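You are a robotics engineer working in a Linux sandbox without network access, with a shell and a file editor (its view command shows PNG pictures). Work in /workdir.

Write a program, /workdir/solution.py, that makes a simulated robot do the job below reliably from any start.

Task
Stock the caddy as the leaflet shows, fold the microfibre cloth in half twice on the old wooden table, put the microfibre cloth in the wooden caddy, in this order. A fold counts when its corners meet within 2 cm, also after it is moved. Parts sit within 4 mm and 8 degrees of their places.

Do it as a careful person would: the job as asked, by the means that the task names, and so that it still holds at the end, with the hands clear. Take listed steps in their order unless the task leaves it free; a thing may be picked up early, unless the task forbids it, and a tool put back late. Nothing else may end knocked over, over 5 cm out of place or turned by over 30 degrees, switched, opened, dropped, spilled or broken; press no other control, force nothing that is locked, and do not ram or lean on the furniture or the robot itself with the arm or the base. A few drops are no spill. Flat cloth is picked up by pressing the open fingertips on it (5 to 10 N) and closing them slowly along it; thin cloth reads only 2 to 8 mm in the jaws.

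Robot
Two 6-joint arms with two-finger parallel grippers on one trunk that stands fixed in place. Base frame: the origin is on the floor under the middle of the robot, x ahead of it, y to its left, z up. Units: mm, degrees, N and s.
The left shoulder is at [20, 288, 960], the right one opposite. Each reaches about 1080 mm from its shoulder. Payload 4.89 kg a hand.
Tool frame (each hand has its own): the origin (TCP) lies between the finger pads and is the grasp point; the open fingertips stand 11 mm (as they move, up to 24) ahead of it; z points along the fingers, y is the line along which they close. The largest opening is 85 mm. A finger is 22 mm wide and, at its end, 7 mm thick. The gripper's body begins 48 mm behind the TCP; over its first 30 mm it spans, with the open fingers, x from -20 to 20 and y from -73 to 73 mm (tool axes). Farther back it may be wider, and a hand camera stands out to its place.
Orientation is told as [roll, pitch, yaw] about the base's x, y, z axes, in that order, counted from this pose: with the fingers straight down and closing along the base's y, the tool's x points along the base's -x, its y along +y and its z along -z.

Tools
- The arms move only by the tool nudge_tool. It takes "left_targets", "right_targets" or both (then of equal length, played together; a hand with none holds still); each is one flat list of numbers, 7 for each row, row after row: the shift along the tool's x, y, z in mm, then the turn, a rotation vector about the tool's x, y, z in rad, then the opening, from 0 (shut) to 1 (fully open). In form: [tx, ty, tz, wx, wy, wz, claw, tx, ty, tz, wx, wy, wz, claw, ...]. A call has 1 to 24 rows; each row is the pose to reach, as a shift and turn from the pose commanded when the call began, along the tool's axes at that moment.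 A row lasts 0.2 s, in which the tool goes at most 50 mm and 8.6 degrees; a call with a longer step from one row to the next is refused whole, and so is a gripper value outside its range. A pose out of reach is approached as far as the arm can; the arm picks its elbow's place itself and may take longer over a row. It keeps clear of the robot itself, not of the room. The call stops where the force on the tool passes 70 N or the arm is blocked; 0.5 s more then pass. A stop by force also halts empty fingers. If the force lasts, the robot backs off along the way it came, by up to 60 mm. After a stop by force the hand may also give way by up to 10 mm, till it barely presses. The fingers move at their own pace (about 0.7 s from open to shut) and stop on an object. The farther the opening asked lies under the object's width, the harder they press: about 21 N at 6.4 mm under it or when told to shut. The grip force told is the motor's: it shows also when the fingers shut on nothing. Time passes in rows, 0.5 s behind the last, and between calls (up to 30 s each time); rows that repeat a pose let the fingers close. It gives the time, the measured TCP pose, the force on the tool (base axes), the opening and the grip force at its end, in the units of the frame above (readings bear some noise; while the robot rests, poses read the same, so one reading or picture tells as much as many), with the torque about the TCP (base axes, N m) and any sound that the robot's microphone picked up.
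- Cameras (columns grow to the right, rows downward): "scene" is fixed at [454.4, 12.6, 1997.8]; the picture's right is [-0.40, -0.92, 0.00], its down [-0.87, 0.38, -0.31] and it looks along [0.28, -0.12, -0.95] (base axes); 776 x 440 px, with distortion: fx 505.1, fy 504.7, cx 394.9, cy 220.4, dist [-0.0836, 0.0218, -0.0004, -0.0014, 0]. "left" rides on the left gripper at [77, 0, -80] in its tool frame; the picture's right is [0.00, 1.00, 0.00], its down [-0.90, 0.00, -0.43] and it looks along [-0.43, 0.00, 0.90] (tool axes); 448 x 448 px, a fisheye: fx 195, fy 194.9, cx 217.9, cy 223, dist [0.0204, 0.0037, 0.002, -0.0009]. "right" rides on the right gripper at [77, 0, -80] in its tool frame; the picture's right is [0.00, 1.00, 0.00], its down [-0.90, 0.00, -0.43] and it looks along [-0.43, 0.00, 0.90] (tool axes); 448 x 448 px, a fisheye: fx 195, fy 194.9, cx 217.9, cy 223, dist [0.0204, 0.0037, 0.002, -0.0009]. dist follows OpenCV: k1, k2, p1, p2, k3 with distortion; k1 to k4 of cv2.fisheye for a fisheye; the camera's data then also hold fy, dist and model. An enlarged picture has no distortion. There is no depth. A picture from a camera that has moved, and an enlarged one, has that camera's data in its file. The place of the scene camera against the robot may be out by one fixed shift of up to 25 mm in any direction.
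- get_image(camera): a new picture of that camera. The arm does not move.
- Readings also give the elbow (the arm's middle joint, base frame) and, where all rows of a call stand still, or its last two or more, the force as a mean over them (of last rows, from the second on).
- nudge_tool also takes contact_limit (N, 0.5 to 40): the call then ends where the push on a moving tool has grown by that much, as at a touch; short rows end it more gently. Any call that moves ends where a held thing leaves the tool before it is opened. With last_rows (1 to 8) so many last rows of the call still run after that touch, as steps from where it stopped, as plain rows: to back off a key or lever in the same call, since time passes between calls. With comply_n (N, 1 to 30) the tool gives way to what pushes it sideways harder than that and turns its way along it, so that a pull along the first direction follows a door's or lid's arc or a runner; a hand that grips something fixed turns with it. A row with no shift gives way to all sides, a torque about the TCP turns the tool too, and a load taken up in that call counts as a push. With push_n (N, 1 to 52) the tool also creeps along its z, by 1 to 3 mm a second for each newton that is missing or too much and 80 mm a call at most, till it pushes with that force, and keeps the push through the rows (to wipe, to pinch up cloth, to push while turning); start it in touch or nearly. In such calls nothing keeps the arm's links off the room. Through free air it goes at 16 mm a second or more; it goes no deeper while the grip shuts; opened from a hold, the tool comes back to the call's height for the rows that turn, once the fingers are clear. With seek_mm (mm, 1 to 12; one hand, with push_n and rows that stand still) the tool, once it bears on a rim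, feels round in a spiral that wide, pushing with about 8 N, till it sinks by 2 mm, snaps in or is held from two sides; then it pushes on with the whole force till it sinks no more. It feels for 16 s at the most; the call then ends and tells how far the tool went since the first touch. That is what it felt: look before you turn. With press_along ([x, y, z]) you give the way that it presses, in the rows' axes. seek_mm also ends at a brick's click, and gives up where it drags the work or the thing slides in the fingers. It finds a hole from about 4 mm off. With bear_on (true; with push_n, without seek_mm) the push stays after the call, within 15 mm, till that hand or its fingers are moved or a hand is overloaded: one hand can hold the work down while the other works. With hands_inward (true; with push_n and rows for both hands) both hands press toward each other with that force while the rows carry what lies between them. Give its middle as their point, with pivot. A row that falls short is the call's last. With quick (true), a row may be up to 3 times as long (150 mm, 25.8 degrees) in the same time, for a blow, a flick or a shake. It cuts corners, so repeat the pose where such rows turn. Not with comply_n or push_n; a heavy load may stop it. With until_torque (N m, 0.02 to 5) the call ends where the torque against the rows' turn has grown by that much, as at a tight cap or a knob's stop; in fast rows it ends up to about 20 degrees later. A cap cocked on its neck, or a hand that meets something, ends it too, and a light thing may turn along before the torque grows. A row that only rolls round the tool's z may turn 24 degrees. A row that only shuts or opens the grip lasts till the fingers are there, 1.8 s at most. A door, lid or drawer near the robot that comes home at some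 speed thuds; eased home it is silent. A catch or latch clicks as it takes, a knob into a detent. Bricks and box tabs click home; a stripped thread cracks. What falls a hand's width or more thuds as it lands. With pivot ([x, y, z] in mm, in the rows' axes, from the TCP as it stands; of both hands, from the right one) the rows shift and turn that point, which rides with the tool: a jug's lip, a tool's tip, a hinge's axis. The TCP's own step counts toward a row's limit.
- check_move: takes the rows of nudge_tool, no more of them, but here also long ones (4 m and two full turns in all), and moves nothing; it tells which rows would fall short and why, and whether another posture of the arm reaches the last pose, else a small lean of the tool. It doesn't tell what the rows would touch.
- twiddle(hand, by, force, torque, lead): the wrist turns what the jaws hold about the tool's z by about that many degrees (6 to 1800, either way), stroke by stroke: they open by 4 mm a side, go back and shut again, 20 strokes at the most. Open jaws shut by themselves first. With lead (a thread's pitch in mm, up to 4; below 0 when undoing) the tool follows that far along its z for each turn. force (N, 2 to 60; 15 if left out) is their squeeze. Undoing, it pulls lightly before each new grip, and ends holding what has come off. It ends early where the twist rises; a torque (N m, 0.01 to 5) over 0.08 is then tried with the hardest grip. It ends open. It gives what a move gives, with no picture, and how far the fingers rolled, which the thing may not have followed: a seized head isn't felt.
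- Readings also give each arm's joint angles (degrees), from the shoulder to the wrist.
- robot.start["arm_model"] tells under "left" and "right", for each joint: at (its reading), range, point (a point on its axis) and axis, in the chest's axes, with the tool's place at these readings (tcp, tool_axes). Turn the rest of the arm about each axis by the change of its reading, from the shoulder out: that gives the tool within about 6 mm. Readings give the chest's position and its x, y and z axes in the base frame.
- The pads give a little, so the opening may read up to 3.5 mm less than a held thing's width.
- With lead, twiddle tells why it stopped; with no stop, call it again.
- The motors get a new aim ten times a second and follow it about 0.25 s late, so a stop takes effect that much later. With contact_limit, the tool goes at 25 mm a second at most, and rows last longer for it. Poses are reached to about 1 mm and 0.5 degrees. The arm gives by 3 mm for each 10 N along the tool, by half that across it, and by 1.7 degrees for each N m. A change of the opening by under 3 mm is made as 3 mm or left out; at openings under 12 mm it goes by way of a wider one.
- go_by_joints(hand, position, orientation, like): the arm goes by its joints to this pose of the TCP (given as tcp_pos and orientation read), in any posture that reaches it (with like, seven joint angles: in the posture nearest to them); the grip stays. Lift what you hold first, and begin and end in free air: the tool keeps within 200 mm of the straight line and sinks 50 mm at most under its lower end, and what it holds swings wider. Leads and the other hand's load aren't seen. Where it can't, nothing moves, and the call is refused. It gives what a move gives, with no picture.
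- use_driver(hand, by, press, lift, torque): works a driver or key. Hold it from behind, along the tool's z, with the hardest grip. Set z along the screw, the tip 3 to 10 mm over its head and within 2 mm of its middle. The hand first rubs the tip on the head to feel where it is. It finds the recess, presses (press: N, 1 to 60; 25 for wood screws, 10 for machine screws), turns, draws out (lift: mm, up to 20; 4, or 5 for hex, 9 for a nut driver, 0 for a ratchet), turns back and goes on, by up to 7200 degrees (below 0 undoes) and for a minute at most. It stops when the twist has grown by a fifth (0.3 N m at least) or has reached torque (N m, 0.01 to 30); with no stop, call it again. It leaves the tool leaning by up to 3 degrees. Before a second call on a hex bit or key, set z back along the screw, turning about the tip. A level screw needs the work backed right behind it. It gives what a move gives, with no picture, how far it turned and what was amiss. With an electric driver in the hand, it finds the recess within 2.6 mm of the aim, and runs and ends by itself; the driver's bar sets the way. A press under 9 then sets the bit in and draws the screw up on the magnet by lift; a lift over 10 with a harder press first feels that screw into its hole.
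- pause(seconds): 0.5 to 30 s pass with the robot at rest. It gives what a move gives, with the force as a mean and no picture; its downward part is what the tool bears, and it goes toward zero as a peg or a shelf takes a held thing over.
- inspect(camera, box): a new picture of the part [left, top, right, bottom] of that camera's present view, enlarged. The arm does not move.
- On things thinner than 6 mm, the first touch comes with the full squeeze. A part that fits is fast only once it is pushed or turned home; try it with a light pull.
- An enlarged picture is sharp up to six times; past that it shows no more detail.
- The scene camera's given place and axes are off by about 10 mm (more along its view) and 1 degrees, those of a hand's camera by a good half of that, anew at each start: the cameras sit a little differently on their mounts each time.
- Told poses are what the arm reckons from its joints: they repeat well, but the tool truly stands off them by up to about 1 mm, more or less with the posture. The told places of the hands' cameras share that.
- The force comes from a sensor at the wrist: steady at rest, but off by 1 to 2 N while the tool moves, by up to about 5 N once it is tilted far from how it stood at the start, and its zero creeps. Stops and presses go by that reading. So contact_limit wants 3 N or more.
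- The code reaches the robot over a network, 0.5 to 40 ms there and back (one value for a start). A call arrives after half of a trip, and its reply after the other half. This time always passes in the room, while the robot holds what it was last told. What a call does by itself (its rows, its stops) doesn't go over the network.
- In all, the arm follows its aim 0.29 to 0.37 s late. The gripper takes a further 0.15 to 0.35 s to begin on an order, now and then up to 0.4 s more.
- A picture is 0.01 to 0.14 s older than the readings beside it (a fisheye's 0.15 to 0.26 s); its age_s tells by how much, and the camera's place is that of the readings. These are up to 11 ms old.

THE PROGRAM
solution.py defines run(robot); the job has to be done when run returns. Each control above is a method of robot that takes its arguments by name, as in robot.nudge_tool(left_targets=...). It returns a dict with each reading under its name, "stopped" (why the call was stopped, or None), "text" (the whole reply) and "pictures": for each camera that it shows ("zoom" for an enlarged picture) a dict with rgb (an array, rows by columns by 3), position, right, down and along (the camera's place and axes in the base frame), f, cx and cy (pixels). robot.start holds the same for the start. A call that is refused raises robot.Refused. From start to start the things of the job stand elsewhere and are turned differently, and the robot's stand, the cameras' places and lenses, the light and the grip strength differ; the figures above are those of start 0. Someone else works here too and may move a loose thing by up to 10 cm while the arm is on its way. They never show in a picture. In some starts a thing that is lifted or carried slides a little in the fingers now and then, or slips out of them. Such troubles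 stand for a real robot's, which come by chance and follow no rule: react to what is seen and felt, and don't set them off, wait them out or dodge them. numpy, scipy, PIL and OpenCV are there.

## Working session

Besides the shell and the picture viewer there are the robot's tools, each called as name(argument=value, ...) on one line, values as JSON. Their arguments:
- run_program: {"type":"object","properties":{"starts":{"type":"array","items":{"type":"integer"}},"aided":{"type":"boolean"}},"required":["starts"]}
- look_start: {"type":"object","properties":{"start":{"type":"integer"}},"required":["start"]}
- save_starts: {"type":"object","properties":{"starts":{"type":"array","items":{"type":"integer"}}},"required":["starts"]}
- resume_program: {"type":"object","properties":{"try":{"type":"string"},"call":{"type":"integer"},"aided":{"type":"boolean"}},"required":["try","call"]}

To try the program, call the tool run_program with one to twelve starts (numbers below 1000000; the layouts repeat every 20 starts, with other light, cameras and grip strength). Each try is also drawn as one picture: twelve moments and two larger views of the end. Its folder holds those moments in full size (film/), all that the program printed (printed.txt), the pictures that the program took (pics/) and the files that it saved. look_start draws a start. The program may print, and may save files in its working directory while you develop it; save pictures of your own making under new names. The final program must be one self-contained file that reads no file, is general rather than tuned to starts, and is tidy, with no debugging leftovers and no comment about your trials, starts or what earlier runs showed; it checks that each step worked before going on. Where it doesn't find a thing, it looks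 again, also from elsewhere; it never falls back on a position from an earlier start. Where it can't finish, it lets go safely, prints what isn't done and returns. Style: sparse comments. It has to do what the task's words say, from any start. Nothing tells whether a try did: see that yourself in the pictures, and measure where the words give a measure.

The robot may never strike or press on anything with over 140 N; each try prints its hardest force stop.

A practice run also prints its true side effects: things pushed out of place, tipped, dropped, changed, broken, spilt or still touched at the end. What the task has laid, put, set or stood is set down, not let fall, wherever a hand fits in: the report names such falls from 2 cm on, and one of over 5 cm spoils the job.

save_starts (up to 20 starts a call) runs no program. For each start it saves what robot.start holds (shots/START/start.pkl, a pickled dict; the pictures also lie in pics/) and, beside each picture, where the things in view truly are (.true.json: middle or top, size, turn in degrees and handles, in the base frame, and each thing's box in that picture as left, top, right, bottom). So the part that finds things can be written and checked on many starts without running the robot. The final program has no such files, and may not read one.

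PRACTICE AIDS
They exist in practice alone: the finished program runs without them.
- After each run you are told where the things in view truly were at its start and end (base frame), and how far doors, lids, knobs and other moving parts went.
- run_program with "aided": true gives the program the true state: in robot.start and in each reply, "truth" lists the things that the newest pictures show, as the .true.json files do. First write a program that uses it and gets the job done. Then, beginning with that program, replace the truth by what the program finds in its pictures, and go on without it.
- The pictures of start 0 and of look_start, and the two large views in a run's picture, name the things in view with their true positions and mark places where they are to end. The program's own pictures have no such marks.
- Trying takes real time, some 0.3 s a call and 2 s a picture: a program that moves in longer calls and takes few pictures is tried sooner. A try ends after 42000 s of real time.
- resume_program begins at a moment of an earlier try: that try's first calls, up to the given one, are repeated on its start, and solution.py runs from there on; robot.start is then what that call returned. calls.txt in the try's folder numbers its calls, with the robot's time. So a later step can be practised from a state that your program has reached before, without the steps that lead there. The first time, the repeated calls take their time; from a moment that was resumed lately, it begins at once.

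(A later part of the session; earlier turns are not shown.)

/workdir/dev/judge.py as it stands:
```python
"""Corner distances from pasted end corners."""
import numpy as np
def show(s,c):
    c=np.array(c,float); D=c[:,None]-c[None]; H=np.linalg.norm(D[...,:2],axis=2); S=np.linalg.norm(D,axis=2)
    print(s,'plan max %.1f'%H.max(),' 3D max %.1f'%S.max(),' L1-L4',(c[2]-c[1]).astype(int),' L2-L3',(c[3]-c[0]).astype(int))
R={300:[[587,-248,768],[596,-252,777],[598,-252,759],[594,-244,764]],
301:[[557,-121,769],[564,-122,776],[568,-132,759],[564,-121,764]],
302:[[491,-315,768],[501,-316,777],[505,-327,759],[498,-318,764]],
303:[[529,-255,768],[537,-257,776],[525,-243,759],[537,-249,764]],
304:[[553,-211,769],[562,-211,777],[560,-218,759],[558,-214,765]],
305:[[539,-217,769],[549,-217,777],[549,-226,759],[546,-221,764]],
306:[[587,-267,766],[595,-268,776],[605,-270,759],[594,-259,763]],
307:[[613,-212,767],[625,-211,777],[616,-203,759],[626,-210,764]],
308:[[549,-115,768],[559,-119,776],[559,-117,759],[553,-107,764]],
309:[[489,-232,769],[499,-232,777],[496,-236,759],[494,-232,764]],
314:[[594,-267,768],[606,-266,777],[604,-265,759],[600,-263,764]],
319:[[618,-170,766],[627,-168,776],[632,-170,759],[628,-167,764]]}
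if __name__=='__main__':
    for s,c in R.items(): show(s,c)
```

run_program(starts=[320,321,322,323,330,331,332,333,335,336,337,338])

```text
start 320: the program ran to its end; ended at 437 s after 195 calls; force stops 0; side effects: none; picture: runs/028_start320/film.png
truly, at the start (base frame, mm): wooden caddy middle [730.0, -178.0, 765.0], turned -90.0 degrees; orange screw jar middle [574.0, -337.0, 780.0], turned 13.0 degrees; green grease tub middle [591.0, -418.0, 776.0], turned -176.0 degrees; blue cleaner can middle [662.0, -322.0, 806.0], turned -71.0 degrees; yellow oil bottle middle [955.0, -360.0, 801.0], turned -166.0 degrees; small black torch middle [817.0, -436.0, 809.0], turned 41.0 degrees; red round brush middle [727.0, -393.0, 803.0], turned -77.0 degrees; microfibre cloth middle [700.0, 125.0, 753.0], its own corners [[553.0, 310.0, 754.0], [519.0, -11.0, 753.0], [839.0, -53.0, 754.0], [874.0, 269.0, 753.0]], 100% lying open; old wooden table top [890.0, 150.0, 750.0], turned -90.0 degrees; wooden caddy top [676.0, -178.0, 756.0], turned -90.0 degrees
truly, at the end (base frame, mm): wooden caddy middle [730.0, -178.0, 765.0], turned -90.0 degrees; orange screw jar middle [850.0, -238.0, 786.0], turned 13.0 degrees; green grease tub middle [853.0, -122.0, 782.0], turned -176.0 degrees; blue cleaner can middle [806.0, -179.0, 812.0], turned -71.0 degrees; yellow oil bottle middle [799.0, -255.0, 807.0], turned 177.0 degrees; small black torch middle [868.0, -179.0, 815.0], turned 41.0 degrees; red round brush middle [800.0, -102.0, 809.0], turned -152.0 degrees; microfibre cloth middle [679.0, -172.0, 768.0], its own corners [[592.0, -253.0, 766.0], [601.0, -252.0, 776.0], [610.0, -254.0, 759.0], [599.0, -246.0, 762.0]], 27%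 lying open; old wooden table top [890.0, 150.0, 750.0], turned -90.0 degrees; wooden caddy top [676.0, -178.0, 756.0], turned -90.0 degrees; vice jaw middle [490.0, 630.0, 820.0], slid to 0.0 (shut 0.0, open 80.0); vice screw bar middle [415.0, 630.0, 796.0], turned to 0.0 degrees (shut 0.0, open 200.0)
truly, parts that move: vice jaw slides from 0 (shut) to 80 (open) mm: 0 at the start, 0 to 0 on the way, 0 at the end; vice screw bar turns from 0 (shut) to 200 (open) degrees: 0 at the start, 0 to 0 on the way, 0 at the end
Done: the caddy is stocked, and the cloth lies in it, folded twice.

start 321: the program ran to its end; ended at 413 s after 187 calls; force stops 0; side effects: none; picture: runs/028_start321/film.png
truly, at the start (base frame, mm): wooden caddy middle [698.0, -45.0, 765.0], turned -90.0 degrees; orange screw jar middle [534.0, -260.0, 780.0], turned -48.0 degrees; green grease tub middle [734.0, -195.0, 776.0], turned 138.0 degrees; blue cleaner can middle [920.0, -193.0, 806.0], turned 117.0 degrees; yellow oil bottle middle [842.0, -247.0, 801.0], turned -49.0 degrees; small black torch middle [916.0, -115.0, 809.0], turned 91.0 degrees; red round brush middle [605.0, -225.0, 803.0], turned -70.0 degrees; microfibre cloth middle [760.0, 253.0, 753.0], its own corners [[575.0, 400.0, 754.0], [613.0, 79.0, 753.0], [934.0, 111.0, 754.0], [896.0, 432.0, 753.0]], 100% lying open; old wooden table top [890.0, 300.0, 750.0], turned -90.0 degrees; wooden caddy top [643.0, -45.0, 756.0], turned -90.0 degrees; tumbler middle [800.0, 650.0, 796.0], turned -90.0 degrees
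truly, at the end (base frame, mm): wooden caddy middle [698.0, -45.0, 765.0], turned -90.0 degrees; orange screw jar middle [818.0, -103.0, 786.0], turned -48.0 degrees; green grease tub middle [821.0, 12.0, 782.0], turned 138.0 degrees; blue cleaner can middle [775.0, -45.0, 812.0], turned 132.0 degrees; yellow oil bottle middle [767.0, -121.0, 807.0], turned -86.0 degrees; small black torch middle [835.0, -45.0, 815.0], turned 76.0 degrees; red round brush middle [767.0, 32.0, 809.0], turned -138.0 degrees; microfibre cloth middle [643.0, -43.0, 768.0], its own corners [[556.0, -119.0, 767.0], [565.0, -117.0, 777.0], [571.0, -126.0, 759.0], [566.0, -120.0, 764.0]], 27% lying open; old wooden table top [890.0, 300.0, 750.0], turned -90.0 degrees; wooden caddy top [643.0, -45.0, 756.0], turned -90.0 degrees; vice jaw middle [490.0, 780.0, 820.0], slid to 0.0 (shut 0.0, open 80.0); vice screw bar middle [415.0, 780.0, 796.0], turned to 0.0 degrees (shut 0.0, open 200.0)
truly, parts that move: vice jaw slides from 0 (shut) to 80 (open) mm: 0 at the start, 0 to 0 on the way, 0 at the end; vice screw bar turns from 0 (shut) to 200 (open) degrees: 0 at the start, 0 to 0 on the way, 0 at the end
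Done: the caddy is stocked, and the cloth lies in it, folded twice.

start 322: the program ran to its end; ended at 442 s after 194 calls; force stops 0; side effects: none; picture: runs/028_start322/film.png
truly, at the start (base frame, mm): wooden caddy middle [631.0, -246.0, 765.0], turned -91.0 degrees; orange screw jar middle [488.0, -463.0, 780.0], turned 3.0 degrees; green grease tub middle [612.0, -403.0, 776.0], turned -89.0 degrees; blue cleaner can middle [855.0, -442.0, 806.0], turned 109.0 degrees; yellow oil bottle middle [487.0, -387.0, 801.0], turned 18.0 degrees; small black torch middle [702.0, -410.0, 809.0], turned 39.0 degrees; red round brush middle [553.0, -384.0, 803.0], turned -89.0 degrees; microfibre cloth middle [661.0, 97.0, 753.0], its own corners [[479.0, 249.0, 754.0], [510.0, -73.0, 753.0], [832.0, -49.0, 754.0], [801.0, 273.0, 753.0]], 100% lying open; old wooden table top [840.0, 100.0, 750.0], turned -90.0 degrees; wooden caddy top [576.0, -245.0, 756.0], turned -91.0 degrees
truly, at the end (base frame, mm): wooden caddy middle [630.0, -246.0, 765.0], turned -91.0 degrees; orange screw jar middle [749.0, -308.0, 786.0], turned -4.0 degrees; green grease tub middle [753.0, -192.0, 782.0], turned -89.0 degrees; blue cleaner can middle [706.0, -248.0, 812.0], turned 108.0 degrees; yellow oil bottle middle [698.0, -324.0, 807.0], turned -79.0 degrees; small black torch middle [767.0, -248.0, 815.0], turned 31.0 degrees; red round brush middle [700.0, -172.0, 809.0], turned -172.0 degrees; microfibre cloth middle [579.0, -242.0, 768.0], its own corners [[495.0, -320.0, 769.0], [508.0, -319.0, 777.0], [504.0, -324.0, 759.0], [503.0, -325.0, 765.0]], 27% lying open; old wooden table top [840.0, 100.0, 750.0], turned -90.0 degrees; wooden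 caddy top [576.0, -245.0, 756.0], turned -91.0 degrees; vice jaw middle [440.0, 580.0, 820.0], slid to 0.0 (shut 0.0, open 80.0); vice screw bar middle [365.0, 580.0, 796.0], turned to 0.0 degrees (shut 0.0, open 200.0); leaflet middle [1005.0, -156.0, 883.0], turned -101.0 degrees
truly, parts that move: vice jaw slides from 0 (shut) to 80 (open) mm: 0 at the start, 0 to 0 on the way, 0 at the end; vice screw bar turns from 0 (shut) to 200 (open) degrees: 0 at the start, 0 to 0 on the way, 0 at the end
Done: the caddy is stocked, and the cloth lies in it, folded twice.

start 323: the program ran to its end; ended at 421 s after 191 calls; force stops 0; side effects: none; picture: runs/028_start323/film.png
truly, at the start (base frame, mm): wooden caddy middle [668.0, -184.0, 765.0], turned -92.0 degrees; orange screw jar middle [842.0, -378.0, 780.0], turned -126.0 degrees; green grease tub middle [531.0, -407.0, 776.0], turned -71.0 degrees; blue cleaner can middle [654.0, -363.0, 806.0], turned -85.0 degrees; yellow oil bottle middle [725.0, -339.0, 801.0], turned 103.0 degrees; small black torch middle [462.0, -405.0, 809.0], turned -10.0 degrees; red round brush middle [686.0, -415.0, 803.0], turned -128.0 degrees; microfibre cloth middle [697.0, 112.0, 753.0], its own corners [[503.0, 248.0, 754.0], [561.0, -70.0, 753.0], [879.0, -19.0, 754.0], [822.0, 299.0, 753.0]], 100% lying open; old wooden table top [840.0, 150.0, 750.0], turned -90.0 degrees; wooden caddy top [614.0, -182.0, 756.0], turned -92.0 degrees
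truly, at the end (base frame, mm): wooden caddy middle [668.0, -184.0, 765.0], turned -93.0 degrees; orange screw jar middle [785.0, -247.0, 786.0], turned -126.0 degrees; green grease tub middle [791.0, -133.0, 782.0], turned -72.0 degrees; blue cleaner can middle [743.0, -188.0, 812.0], turned -91.0 degrees; yellow oil bottle middle [732.0, -264.0, 807.0], turned 21.0 degrees; small black torch middle [805.0, -190.0, 815.0], turned -10.0 degrees; red round brush middle [739.0, -111.0, 809.0], turned 147.0 degrees; microfibre cloth middle [607.0, -179.0, 768.0], its own corners [[523.0, -257.0, 769.0], [535.0, -256.0, 777.0], [530.0, -260.0, 759.0], [530.0, -260.0, 765.0]], 27% lying open; old wooden table top [840.0, 150.0, 750.0], turned -90.0 degrees; wooden caddy top [613.0, -182.0, 756.0], turned -93.0 degrees; vice jaw middle [440.0, 630.0, 820.0], slid to 0.0 (shut 0.0, open 80.0); vice screw bar middle [365.0, 630.0, 796.0], turned to 0.0 degrees (shut 0.0, open 200.0); leaflet middle [1000.0, -1.0, 883.0], turned -100.0 degrees; tumbler middle [750.0, 500.0, 796.0], turned -90.0 degrees
truly, parts that move: vice jaw slides from 0 (shut) to 80 (open) mm: 0 at the start, 0 to 0 on the way, 0 at the end; vice screw bar turns from 0 (shut) to 200 (open) degrees: 0 at the start, 0 to 0 on the way, 0 at the end
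Done: the caddy is stocked, and the cloth lies in it, folded twice.

start 330: the program ran to its end; ended at 413 s after 187 calls; force stops 0; side effects: none; picture: runs/028_start330/film.png
truly, at the start (base frame, mm): wooden caddy middle [647.0, -142.0, 765.0], turned -94.0 degrees; orange screw jar middle [500.0, -357.0, 780.0], turned 4.0 degrees; green grease tub middle [593.0, -309.0, 776.0], turned -87.0 degrees; blue cleaner can middle [942.0, -284.0, 806.0], turned -117.0 degrees; yellow oil bottle middle [750.0, -327.0, 801.0], turned -107.0 degrees; small black torch middle [821.0, -343.0, 809.0], turned 50.0 degrees; red round brush middle [695.0, -335.0, 803.0], turned -109.0 degrees; microfibre cloth middle [701.0, 159.0, 753.0], its own corners [[510.0, 300.0, 754.0], [561.0, -20.0, 753.0], [880.0, 24.0, 754.0], [831.0, 343.0, 753.0]], 100% lying open; old wooden table top [840.0, 200.0, 750.0], turned -90.0 degrees; wooden caddy top [593.0, -138.0, 756.0], turned -94.0 degrees; tumbler middle [750.0, 550.0, 796.0], turned -90.0 degrees; leaflet middle [1043.0, 25.0, 883.0], turned -81.0 degrees
truly, at the end (base frame, mm): wooden caddy middle [647.0, -142.0, 765.0], turned -94.0 degrees; orange screw jar middle [763.0, -206.0, 786.0], turned 3.0 degrees; green grease tub middle [772.0, -91.0, 782.0], turned -87.0 degrees; blue cleaner can middle [722.0, -146.0, 812.0], turned -117.0 degrees; yellow oil bottle middle [711.0, -221.0, 807.0], turned -77.0 degrees; small black torch middle [784.0, -150.0, 815.0], turned 50.0 degrees; red round brush middle [720.0, -70.0, 809.0], turned 176.0 degrees; microfibre cloth middle [588.0, -133.0, 768.0], its own corners [[502.0, -206.0, 769.0], [513.0, -210.0, 777.0], [508.0, -213.0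, 759.0], [508.0, -209.0, 765.0]], 27% lying open; old wooden table top [840.0, 200.0, 750.0], turned -90.0 degrees; wooden caddy top [593.0, -138.0, 756.0], turned -94.0 degrees; vice jaw middle [440.0, 680.0, 820.0], slid to 0.0 (shut 0.0, open 80.0); vice screw bar middle [365.0, 680.0, 796.0], turned to 0.0 degrees (shut 0.0, open 200.0); tumbler middle [750.0, 550.0, 796.0], turned -90.0 degrees
truly, parts that move: vice jaw slides from 0 (shut) to 80 (open) mm: 0 at the start, 0 to 0 on the way, 0 at the end; vice screw bar turns from 0 (shut) to 200 (open) degrees: 0 at the start, 0 to 0 on the way, 0 at the end
Done: the caddy is stocked, and the cloth lies in it, folded twice.

start 331: the program ran to its end; ended at 432 s after 196 calls; force stops 0; side effects: none; picture: runs/028_start331/film.png
truly, at the start (base frame, mm): wooden caddy middle [634.0, -137.0, 765.0], turned -91.0 degrees; orange screw jar middle [497.0, -357.0, 780.0], turned -84.0 degrees; green grease tub middle [939.0, -339.0, 776.0], turned 121.0 degrees; blue cleaner can middle [583.0, -302.0, 806.0], turned 85.0 degrees; yellow oil bottle middle [909.0, -257.0, 801.0], turned 168.0 degrees; small black torch middle [702.0, -299.0, 809.0], turned 6.0 degrees; red round brush middle [758.0, -348.0, 803.0], turned -66.0 degrees; microfibre cloth middle [666.0, 176.0, 753.0], its own corners [[497.0, 341.0, 754.0], [502.0, 18.0, 753.0], [825.0, 17.0, 754.0], [820.0, 340.0, 753.0]], 100% lying open; old wooden table top [840.0, 200.0, 750.0], turned -90.0 degrees; wooden caddy top [580.0, -136.0, 756.0], turned -91.0 degrees; tumbler middle [750.0, 550.0, 796.0], turned -90.0 degrees
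truly, at the end (base frame, mm): wooden caddy middle [634.0, -137.0, 765.0], turned -92.0 degrees; orange screw jar middle [753.0, -198.0, 786.0], turned -85.0 degrees; green grease tub middle [757.0, -83.0, 782.0], turned 121.0 degrees; blue cleaner can middle [709.0, -139.0, 812.0], turned 84.0 degrees; yellow oil bottle middle [700.0, -216.0, 807.0], turned -139.0 degrees; small black torch middle [771.0, -141.0, 815.0], turned 7.0 degrees; red round brush middle [704.0, -64.0, 809.0], turned -147.0 degrees; microfibre cloth middle [575.0, -132.0, 768.0], its own corners [[492.0, -207.0, 770.0], [502.0, -210.0, 777.0], [499.0, -216.0, 759.0], [498.0, -213.0, 765.0]], 27% lying open; old wooden table top [840.0, 200.0, 750.0], turned -90.0 degrees; wooden caddy top [579.0, -136.0, 756.0], turned -92.0 degrees; vice jaw middle [440.0, 680.0, 820.0], slid to 0.0 (shut 0.0, open 80.0); vice screw bar middle [365.0, 680.0, 796.0], turned to 0.0 degrees (shut 0.0, open 200.0); tumbler middle [750.0, 550.0, 796.0], turned -90.0 degrees
truly, parts that move: vice jaw slides from 0 (shut) to 80 (open) mm: 0 at the start, 0 to 0 on the way, 0 at the end; vice screw bar turns from 0 (shut) to 200 (open) degrees: 0 at the start, 0 to 0 on the way, 0 at the end
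Done: the caddy is stocked, and the cloth lies in it, folded twice.

start 332: the program ran to its end; ended at 427 s after 187 calls; force stops 0; side effects: none; picture: runs/028_start332/film.png
truly, at the start (base frame, mm): wooden caddy middle [648.0, -145.0, 765.0], turned -90.0 degrees; orange screw jar middle [537.0, -318.0, 780.0], turned -95.0 degrees; green grease tub middle [591.0, -390.0, 776.0], turned 84.0 degrees; blue cleaner can middle [769.0, -321.0, 806.0], turned -95.0 degrees; yellow oil bottle middle [852.0, -385.0, 801.0], turned 54.0 degrees; small black torch middle [915.0, -261.0, 809.0], turned 33.0 degrees; red round brush middle [648.0, -358.0, 803.0], turned -96.0 degrees; microfibre cloth middle [662.0, 219.0, 753.0], its own corners [[458.0, 340.0, 754.0], [541.0, 27.0, 753.0], [854.0, 102.0, 754.0], [772.0, 415.0, 753.0]], 100% lying open; old wooden table top [840.0, 200.0, 750.0], turned -90.0 degrees; wooden caddy top [593.0, -145.0, 756.0], turned -90.0 degrees
truly, at the end (base frame, mm): wooden caddy middle [648.0, -145.0, 765.0], turned -90.0 degrees; orange screw jar middle [769.0, -203.0, 786.0], turned -95.0 degrees; green grease tub middle [770.0, -86.0, 782.0], turned 84.0 degrees; blue cleaner can middle [724.0, -144.0, 812.0], turned -109.0 degrees; yellow oil bottle middle [718.0, -221.0, 807.0], turned 98.0 degrees; small black torch middle [785.0, -144.0, 815.0], turned 25.0 degrees; red round brush middle [717.0, -68.0, 809.0], turned -163.0 degrees; microfibre cloth middle [592.0, -139.0, 768.0], its own corners [[507.0, -216.0, 768.0], [514.0, -219.0, 776.0], [521.0, -224.0, 759.0], [514.0, -213.0, 764.0]], 27% lying open; old wooden table top [840.0, 200.0, 750.0], turned -90.0 degrees; wooden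 caddy top [593.0, -145.0, 756.0], turned -90.0 degrees; vice jaw middle [440.0, 680.0, 820.0], slid to 0.0 (shut 0.0, open 80.0); vice screw bar middle [365.0, 680.0, 796.0], turned to 0.0 degrees (shut 0.0, open 200.0); leaflet middle [995.0, 37.0, 883.0], turned -85.0 degrees; tumbler middle [750.0, 550.0, 796.0], turned -90.0 degrees
truly, parts that move: vice jaw slides from 0 (shut) to 80 (open) mm: 0 at the start, 0 to 0 on the way, 0 at the end; vice screw bar turns from 0 (shut) to 200 (open) degrees: 0 at the start, 0 to 0 on the way, 0 at the end
Done: the caddy is stocked, and the cloth lies in it, folded twice.

start 333: the program ran to its end; ended at 451 s after 190 calls; force stops 0; side effects: none; picture: runs/028_start333/film.png
truly, at the start (base frame, mm): wooden caddy middle [654.0, -130.0, 765.0], turned -90.0 degrees; orange screw jar middle [509.0, -343.0, 780.0], turned 2.0 degrees; green grease tub middle [760.0, -347.0, 776.0], turned 58.0 degrees; blue cleaner can middle [664.0, -295.0, 806.0], turned 161.0 degrees; yellow oil bottle middle [577.0, -340.0, 801.0], turned -41.0 degrees; small black torch middle [907.0, -299.0, 809.0], turned -162.0 degrees; red round brush middle [679.0, -384.0, 803.0], turned -102.0 degrees; microfibre cloth middle [670.0, 184.0, 753.0], its own corners [[496.0, 345.0, 754.0], [510.0, 22.0, 753.0], [833.0, 29.0, 754.0], [820.0, 352.0, 753.0]], 100% lying open; old wooden table top [840.0, 200.0, 750.0], turned -90.0 degrees; wooden caddy top [600.0, -130.0, 756.0], turned -90.0 degrees
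truly, at the end (base frame, mm): wooden caddy middle [654.0, -130.0, 765.0], turned -90.0 degrees; orange screw jar middle [775.0, -187.0, 786.0], turned 2.0 degrees; green grease tub middle [776.0, -72.0, 782.0], turned 58.0 degrees; blue cleaner can middle [729.0, -129.0, 812.0], turned 152.0 degrees; yellow oil bottle middle [723.0, -206.0, 807.0], turned -3.0 degrees; small black torch middle [792.0, -127.0, 815.0], turned -163.0 degrees; red round brush middle [723.0, -52.0, 809.0], turned -177.0 degrees; microfibre cloth middle [606.0, -125.0, 768.0], its own corners [[521.0, -204.0, 767.0], [530.0, -207.0, 776.0], [537.0, -210.0, 759.0], [532.0, -203.0, 764.0]], 27% lying open; old wooden table top [840.0, 200.0, 750.0], turned -90.0 degrees; wooden caddy top [600.0, -130.0, 756.0], turned -90.0 degrees; vice jaw middle [440.0, 680.0, 820.0], slid to 0.0 (shut 0.0, open 80.0); vice screw bar middle [365.0, 680.0, 796.0], turned to 0.0 degrees (shut 0.0, open 200.0); tumbler middle [750.0, 550.0, 796.0], turned -90.0 degrees
truly, parts that move: vice jaw slides from 0 (shut) to 80 (open) mm: 0 at the start, 0 to 0 on the way, 0 at the end; vice screw bar turns from 0 (shut) to 200 (open) degrees: 0 at the start, 0 to 0 on the way, 0 at the end
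Done: the caddy is stocked, and the cloth lies in it, folded twice.

start 335: the program ran to its end; ended at 405 s after 186 calls; force stops 0; side effects: none; picture: runs/028_start335/film.png
truly, at the start (base frame, mm): wooden caddy middle [641.0, -94.0, 765.0], turned -90.0 degrees; orange screw jar middle [717.0, -315.0, 780.0], turned -166.0 degrees; green grease tub middle [551.0, -256.0, 776.0], turned -145.0 degrees; blue cleaner can middle [724.0, -241.0, 806.0], turned -87.0 degrees; yellow oil bottle middle [836.0, -147.0, 801.0], turned -111.0 degrees; small black torch middle [908.0, -272.0, 809.0], turned 143.0 degrees; red round brush middle [641.0, -284.0, 803.0], turned -82.0 degrees; microfibre cloth middle [658.0, 258.0, 753.0], its own corners [[447.0, 364.0, 754.0], [550.0, 58.0, 753.0], [858.0, 155.0, 754.0], [755.0, 462.0, 753.0]], 100% lying open; old wooden table top [840.0, 250.0, 750.0], turned -90.0 degrees; wooden caddy top [587.0, -94.0, 756.0], turned -90.0 degrees
truly, at the end (base frame, mm): wooden caddy middle [640.0, -94.0, 765.0], turned -90.0 degrees; orange screw jar middle [761.0, -151.0, 786.0], turned -143.0 degrees; green grease tub middle [762.0, -35.0, 782.0], turned -145.0 degrees; blue cleaner can middle [717.0, -94.0, 812.0], turned -88.0 degrees; yellow oil bottle middle [709.0, -169.0, 807.0], turned 136.0 degrees; small black torch middle [778.0, -92.0, 815.0], turned 143.0 degrees; red round brush middle [708.0, -17.0, 809.0], turned -158.0 degrees; microfibre cloth middle [582.0, -86.0, 768.0], its own corners [[498.0, -163.0, 769.0], [508.0, -170.0, 776.0], [502.0, -164.0, 759.0], [500.0, -154.0, 764.0]], 27% lying open; old wooden table top [840.0, 250.0, 750.0], turned -90.0 degrees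; wooden caddy top [586.0, -94.0, 756.0], turned -90.0 degrees; vice jaw middle [440.0, 730.0, 820.0], slid to 0.0 (shut 0.0, open 80.0); vice screw bar middle [365.0, 730.0, 796.0], turned to 0.0 degrees (shut 0.0, open 200.0)
truly, parts that move: vice jaw slides from 0 (shut) to 80 (open) mm: 0 at the start, 0 to 0 on the way, 0 at the end; vice screw bar turns from 0 (shut) to 200 (open) degrees: 0 at the start, 0 to 0 on the way, 0 at the end
Done: the caddy is stocked, and the cloth lies in it, folded twice.

start 336: the program ran to its end; ended at 409 s after 188 calls; force stops 0; side effects: none; picture: runs/028_start336/film.png
truly, at the start (base frame, mm): wooden caddy middle [661.0, -150.0, 765.0], turned -94.0 degrees; orange screw jar middle [580.0, -357.0, 780.0], turned 7.0 degrees; green grease tub middle [903.0, -285.0, 776.0], turned -139.0 degrees; blue cleaner can middle [691.0, -309.0, 806.0], turned -76.0 degrees; yellow oil bottle middle [719.0, -370.0, 801.0], turned 156.0 degrees; small black torch middle [779.0, -333.0, 809.0], turned 11.0 degrees; red round brush middle [584.0, -294.0, 803.0], turned -80.0 degrees; microfibre cloth middle [663.0, 172.0, 753.0], its own corners [[496.0, 340.0, 754.0], [497.0, 16.0, 753.0], [820.0, 11.0, 754.0], [819.0, 334.0, 753.0]], 100% lying open; old wooden table top [840.0, 200.0, 750.0], turned -90.0 degrees; wooden caddy top [607.0, -146.0, 756.0], turned -94.0 degrees
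truly, at the end (base frame, mm): wooden caddy middle [661.0, -150.0, 765.0], turned -94.0 degrees; orange screw jar middle [777.0, -216.0, 786.0], turned 0.0 degrees; green grease tub middle [787.0, -101.0, 782.0], turned -139.0 degrees; blue cleaner can middle [738.0, -156.0, 812.0], turned -68.0 degrees; yellow oil bottle middle [725.0, -232.0, 807.0], turned 119.0 degrees; small black torch middle [798.0, -159.0, 815.0], turned 12.0 degrees; red round brush middle [735.0, -80.0, 809.0], turned -155.0 degrees; microfibre cloth middle [608.0, -143.0, 768.0], its own corners [[518.0, -216.0, 769.0], [531.0, -217.0, 777.0], [525.0, -216.0, 759.0], [524.0, -217.0, 765.0]], 26% lying open; old wooden table top [840.0, 200.0, 750.0], turned -90.0 degrees; wooden caddy top [607.0, -146.0, 756.0], turned -94.0 degrees; vice jaw middle [440.0, 680.0, 820.0], slid to 0.0 (shut 0.0, open 80.0); vice screw bar middle [365.0, 680.0, 796.0], turned to 0.0 degrees (shut 0.0, open 200.0); tumbler middle [750.0, 550.0, 796.0], turned -90.0 degrees
truly, parts that move: vice jaw slides from 0 (shut) to 80 (open) mm: 0 at the start, 0 to 0 on the way, 0 at the end; vice screw bar turns from 0 (shut) to 200 (open) degrees: 0 at the start, 0 to 0 on the way, 0 at the end
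Done: the caddy is stocked, and the cloth lies in it, folded twice.

start 337: the program ran to its end; ended at 441 s after 190 calls; force stops 0; side effects: none; picture: runs/028_start337/film.png
truly, at the start (base frame, mm): wooden caddy middle [696.0, -102.0, 765.0], turned -90.0 degrees; orange screw jar middle [554.0, -321.0, 780.0], turned 178.0 degrees; green grease tub middle [634.0, -286.0, 776.0], turned -100.0 degrees; blue cleaner can middle [1018.0, -168.0, 806.0], turned 13.0 degrees; yellow oil bottle middle [787.0, -295.0, 801.0], turned 60.0 degrees; small black torch middle [860.0, -284.0, 809.0], turned -162.0 degrees; red round brush middle [735.0, -269.0, 803.0], turned -85.0 degrees; microfibre cloth middle [752.0, 223.0, 753.0], its own corners [[584.0, 390.0, 754.0], [587.0, 66.0, 753.0], [910.0, 63.0, 753.0], [907.0, 386.0, 753.0]], 100% lying open; old wooden table top [890.0, 250.0, 750.0], turned -90.0 degrees; wooden caddy top [641.0, -102.0, 756.0], turned -90.0 degrees
truly, at the end (base frame, mm): wooden caddy middle [696.0, -102.0, 765.0], turned -90.0 degrees; orange screw jar middle [816.0, -161.0, 786.0], turned 178.0 degrees; green grease tub middle [818.0, -44.0, 782.0], turned -100.0 degrees; blue cleaner can middle [771.0, -103.0, 812.0], turned 29.0 degrees; yellow oil bottle middle [764.0, -178.0, 807.0], turned 90.0 degrees; small black torch middle [833.0, -102.0, 815.0], turned -162.0 degrees; red round brush middle [765.0, -27.0, 809.0], turned -160.0 degrees; microfibre cloth middle [636.0, -99.0, 768.0], its own corners [[556.0, -181.0, 769.0], [567.0, -180.0, 777.0], [564.0, -184.0, 759.0], [561.0, -180.0, 764.0]], 27% lying open; old wooden table top [890.0, 250.0, 750.0], turned -90.0 degrees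; wooden caddy top [641.0, -102.0, 756.0], turned -90.0 degrees; vice jaw middle [490.0, 730.0, 820.0], slid to 0.0 (shut 0.0, open 80.0); vice screw bar middle [415.0, 730.0, 796.0], turned to 0.0 degrees (shut 0.0, open 200.0); leaflet middle [1023.0, 98.0, 883.0], turned -93.0 degrees
truly, parts that move: vice jaw slides from 0 (shut) to 80 (open) mm: 0 at the start, 0 to 0 on the way, 0 at the end; vice screw bar turns from 0 (shut) to 200 (open) degrees: 0 at the start, 0 to 0 on the way, 0 at the end
Done: the caddy is stocked, and the cloth lies in it, folded twice.

start 338: the program ran to its end; ended at 439 s after 197 calls; force stops 0; side effects: none; picture: runs/028_start338/film.png
truly, at the start (base frame, mm): wooden caddy middle [766.0, -142.0, 765.0], turned -88.0 degrees; orange screw jar middle [538.0, -321.0, 780.0], turned -173.0 degrees; green grease tub middle [761.0, -297.0, 776.0], turned 175.0 degrees; blue cleaner can middle [684.0, -302.0, 806.0], turned -44.0 degrees; yellow oil bottle middle [833.0, -322.0, 801.0], turned 116.0 degrees; small black torch middle [552.0, -220.0, 809.0], turned 62.0 degrees; red round brush middle [649.0, -360.0, 803.0], turned -91.0 degrees; microfibre cloth middle [731.0, 149.0, 753.0], its own corners [[551.0, 303.0, 754.0], [577.0, -19.0, 753.0], [900.0, 1.0, 754.0], [874.0, 323.0, 753.0]], 100% lying open; old wooden table top [890.0, 200.0, 750.0], turned -90.0 degrees; wooden caddy top [712.0, -144.0, 756.0], turned -88.0 degrees
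truly, at the end (base frame, mm): wooden caddy middle [765.0, -141.0, 765.0], turned -88.0 degrees; orange screw jar middle [887.0, -194.0, 786.0], turned -172.0 degrees; green grease tub middle [885.0, -79.0, 782.0], turned 122.0 degrees; blue cleaner can middle [841.0, -139.0, 812.0], turned -44.0 degrees; yellow oil bottle middle [836.0, -214.0, 807.0], turned 63.0 degrees; small black torch middle [903.0, -135.0, 815.0], turned 54.0 degrees; red round brush middle [831.0, -62.0, 809.0], turned 20.0 degrees; microfibre cloth middle [710.0, -135.0, 768.0], its own corners [[631.0, -218.0, 769.0], [643.0, -223.0, 777.0], [640.0, -221.0, 759.0], [639.0, -216.0, 765.0]], 27% lying open; old wooden table top [890.0, 200.0, 750.0], turned -90.0 degrees; wooden caddy top [711.0, -143.0, 756.0], turned -88.0 degrees; vice jaw middle [490.0, 680.0, 820.0], slid to 0.0 (shut 0.0, open 80.0); vice screw bar middle [415.0, 680.0, 796.0], turned to 0.0 degrees (shut 0.0, open 200.0); leaflet middle [1091.0, 32.0, 883.0], turned -97.0 degrees
truly, parts that move: vice jaw slides from 0 (shut) to 80 (open) mm: 0 at the start, 0 to 0 on the way, 0 at the end; vice screw bar turns from 0 (shut) to 200 (open) degrees: 0 at the start, 0 to 0 on the way, 0 at the end
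Done: the caddy is stocked, and the cloth lies in it, folded twice.
```

```bash
cd /workdir && cp solution.py bak/solution_028.py && cp dev/fold.py bak/fold_028.py && cat > dev/j28.py <<'E'
import numpy as np
exec(open('/workdir/dev/judge.py').read().split("R={")[0])
HOLES=np.array([(120,-58),(122,58),(76,0),(69,-76),(138,1),(69,76)],float)
def seats(s,caddy,items):
    a=np.radians(caddy[2]+90); R=np.array([[np.cos(a),-np.sin(a)],[np.sin(a),np.cos(a)]])
    d=np.linalg.norm((np.array(items)[:,:2]-caddy[:2])@R-HOLES,axis=1)
    print('    seats',d.round(1),'z',np.array(items)[:,2]-[786,782,812,807,815,809])
R={320:([730,-178,-90],[[850,-238,786],[853,-122,782],[806,-179,812],[799,-255,807],[868,-179,815],[800,-102,809]],[[592,-253,766],[601,-252,776],[610,-254,759],[599,-246,762]]),
321:([698,-45,-90],[[818,-103,786],[821,12,782],[775,-45,812],[767,-121,807],[835,-45,815],[767,32,809]],[[556,-119,767],[565,-117,777],[571,-126,759],[566,-120,764]]),
322:([630,-246,-91],[[749,-308,786],[753,-192,782],[706,-248,812],[698,-324,807],[767,-248,815],[700,-172,809]],[[495,-320,769],[508,-319,777],[504,-324,759],[503,-325,765]]),
323:([668,-184,-93],[[785,-247,786],[791,-133,782],[743,-188,812],[732,-264,807],[805,-190,815],[739,-111,809]],[[523,-257,769],[535,-256,777],[530,-260,759],[530,-260,765]]),
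330:([647,-142,-94],[[763,-206,786],[772,-91,782],[722,-146,812],[711,-221,807],[784,-150,815],[720,-70,809]],[[502,-206,769],[513,-210,777],[508,-213,759],[508,-209,765]]),
331:([634,-137,-92],[[753,-198,786],[757,-83,782],[709,-139,812],[700,-216,807],[771,-141,815],[704,-64,809]],[[492,-207,770],[502,-210,777],[499,-216,759],[498,-213,765]]),
332:([648,-145,-90],[[769,-203,786],[770,-86,782],[724,-144,812],[718,-221,807],[785,-144,815],[717,-68,809]],[[507,-216,768],[514,-219,776],[521,-224,759],[514,-213,764]]),
333:([654,-130,-90],[[775,-187,786],[776,-72,782],[729,-129,812],[723,-206,807],[792,-127,815],[723,-52,809]],[[521,-204,767],[530,-207,776],[537,-210,759],[532,-203,764]]),
335:([640,-94,-90],[[761,-151,786],[762,-35,782],[717,-94,812],[709,-169,807],[778,-92,815],[708,-17,809]],[[498,-163,769],[508,-170,776],[502,-164,759],[500,-154,764]]),
336:([661,-150,-94],[[777,-216,786],[787,-101,782],[738,-156,812],[725,-232,807],[798,-159,815],[735,-80,809]],[[518,-216,769],[531,-217,777],[525,-216,759],[524,-217,765]]),
337:([696,-102,-90],[[816,-161,786],[818,-44,782],[771,-103,812],[764,-178,807],[833,-102,815],[765,-27,809]],[[556,-181,769],[567,-180,777],[564,-184,759],[561,-180,764]]),
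338:([765,-141,-88],[[887,-194,786],[885,-79,782],[841,-139,812],[836,-214,807],[903,-135,815],[831,-62,809]],[[631,-218,769],[643,-223,777],[640,-221,759],[639,-216,765]])}
if __name__=='__main__':
    for s,(c,i,k) in R.items(): show(s,k); seats(s,np.array(c,float),i)
E
python dev/j28.py
```

```text
320 plan max 18.0  3D max 19.3  L1-L4 [  9  -2 -17]  L2-L3 [ 7  7 -4]
    seats [2.  2.2 1.  1.  2.  1. ] z [0 0 0 0 0 0]
321 plan max 16.6  3D max 21.0  L1-L4 [  6  -9 -18]  L2-L3 [10 -1 -3]
    seats [0.  1.4 1.  0.  1.4 1. ] z [0 0 0 0 0 0]
322 plan max 13.0  3D max 19.1  L1-L4 [ -4  -5 -18]  L2-L3 [ 8 -5 -4]
    seats [1.9 1.9 0.7 0.9 1.2 0.8] z [0 0 0 0 0 0]
323 plan max 12.0  3D max 19.1  L1-L4 [ -5  -4 -18]  L2-L3 [ 7 -3 -4]
    seats [1.2 1.9 0.9 1.1 0.9 2. ] z [0 0 0 0 0 0]
330 plan max 11.7  3D max 18.9  L1-L4 [ -5  -3 -18]  L2-L3 [ 6 -3 -4]
    seats [2.3 1.8 1.5 1.7 1.  1.5] z [0 0 0 0 0 0]
331 plan max 11.4  3D max 19.2  L1-L4 [ -3  -6 -18]  L2-L3 [ 6 -6 -5]
    seats [1.6 1.  1.2 0.7 1.  1.7] z [0 0 0 0 0 0]
332 plan max 16.1  3D max 19.1  L1-L4 [  7  -5 -17]  L2-L3 [ 7  3 -4]
    seats [1. 1. 1. 1. 1. 1.] z [0 0 0 0 0 0]
333 plan max 17.1  3D max 18.9  L1-L4 [  7  -3 -17]  L2-L3 [11  1 -3]
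    seats [1.4 0.  1.4 0.  2.  2. ] z [0 0 0 0 0 0]
335 plan max 17.9  3D max 21.5  L1-L4 [ -6   6 -17]  L2-L3 [ 2  9 -5]
    seats [1.4 1.  1.  1.  1.  1.4] z [0 0 0 0 0 0]
336 plan max 13.0  3D max 19.0  L1-L4 [ -6   1 -18]  L2-L3 [ 6 -1 -4]
    seats [0.4 0.4 1.4 1.5 0.8 1. ] z [0 0 0 0 0 0]
337 plan max 11.0  3D max 18.7  L1-L4 [ -3  -4 -18]  L2-L3 [ 5  1 -5]
    seats [1.  0.  1.4 1.  1.4 1. ] z [0 0 0 0 0 0]
338 plan max 13.0  3D max 18.4  L1-L4 [ -3   2 -18]  L2-L3 [ 8  2 -4]
    seats [0.8 0.2 0.7 0.8 0.2 0.7] z [0 0 0 0 0 0]
```

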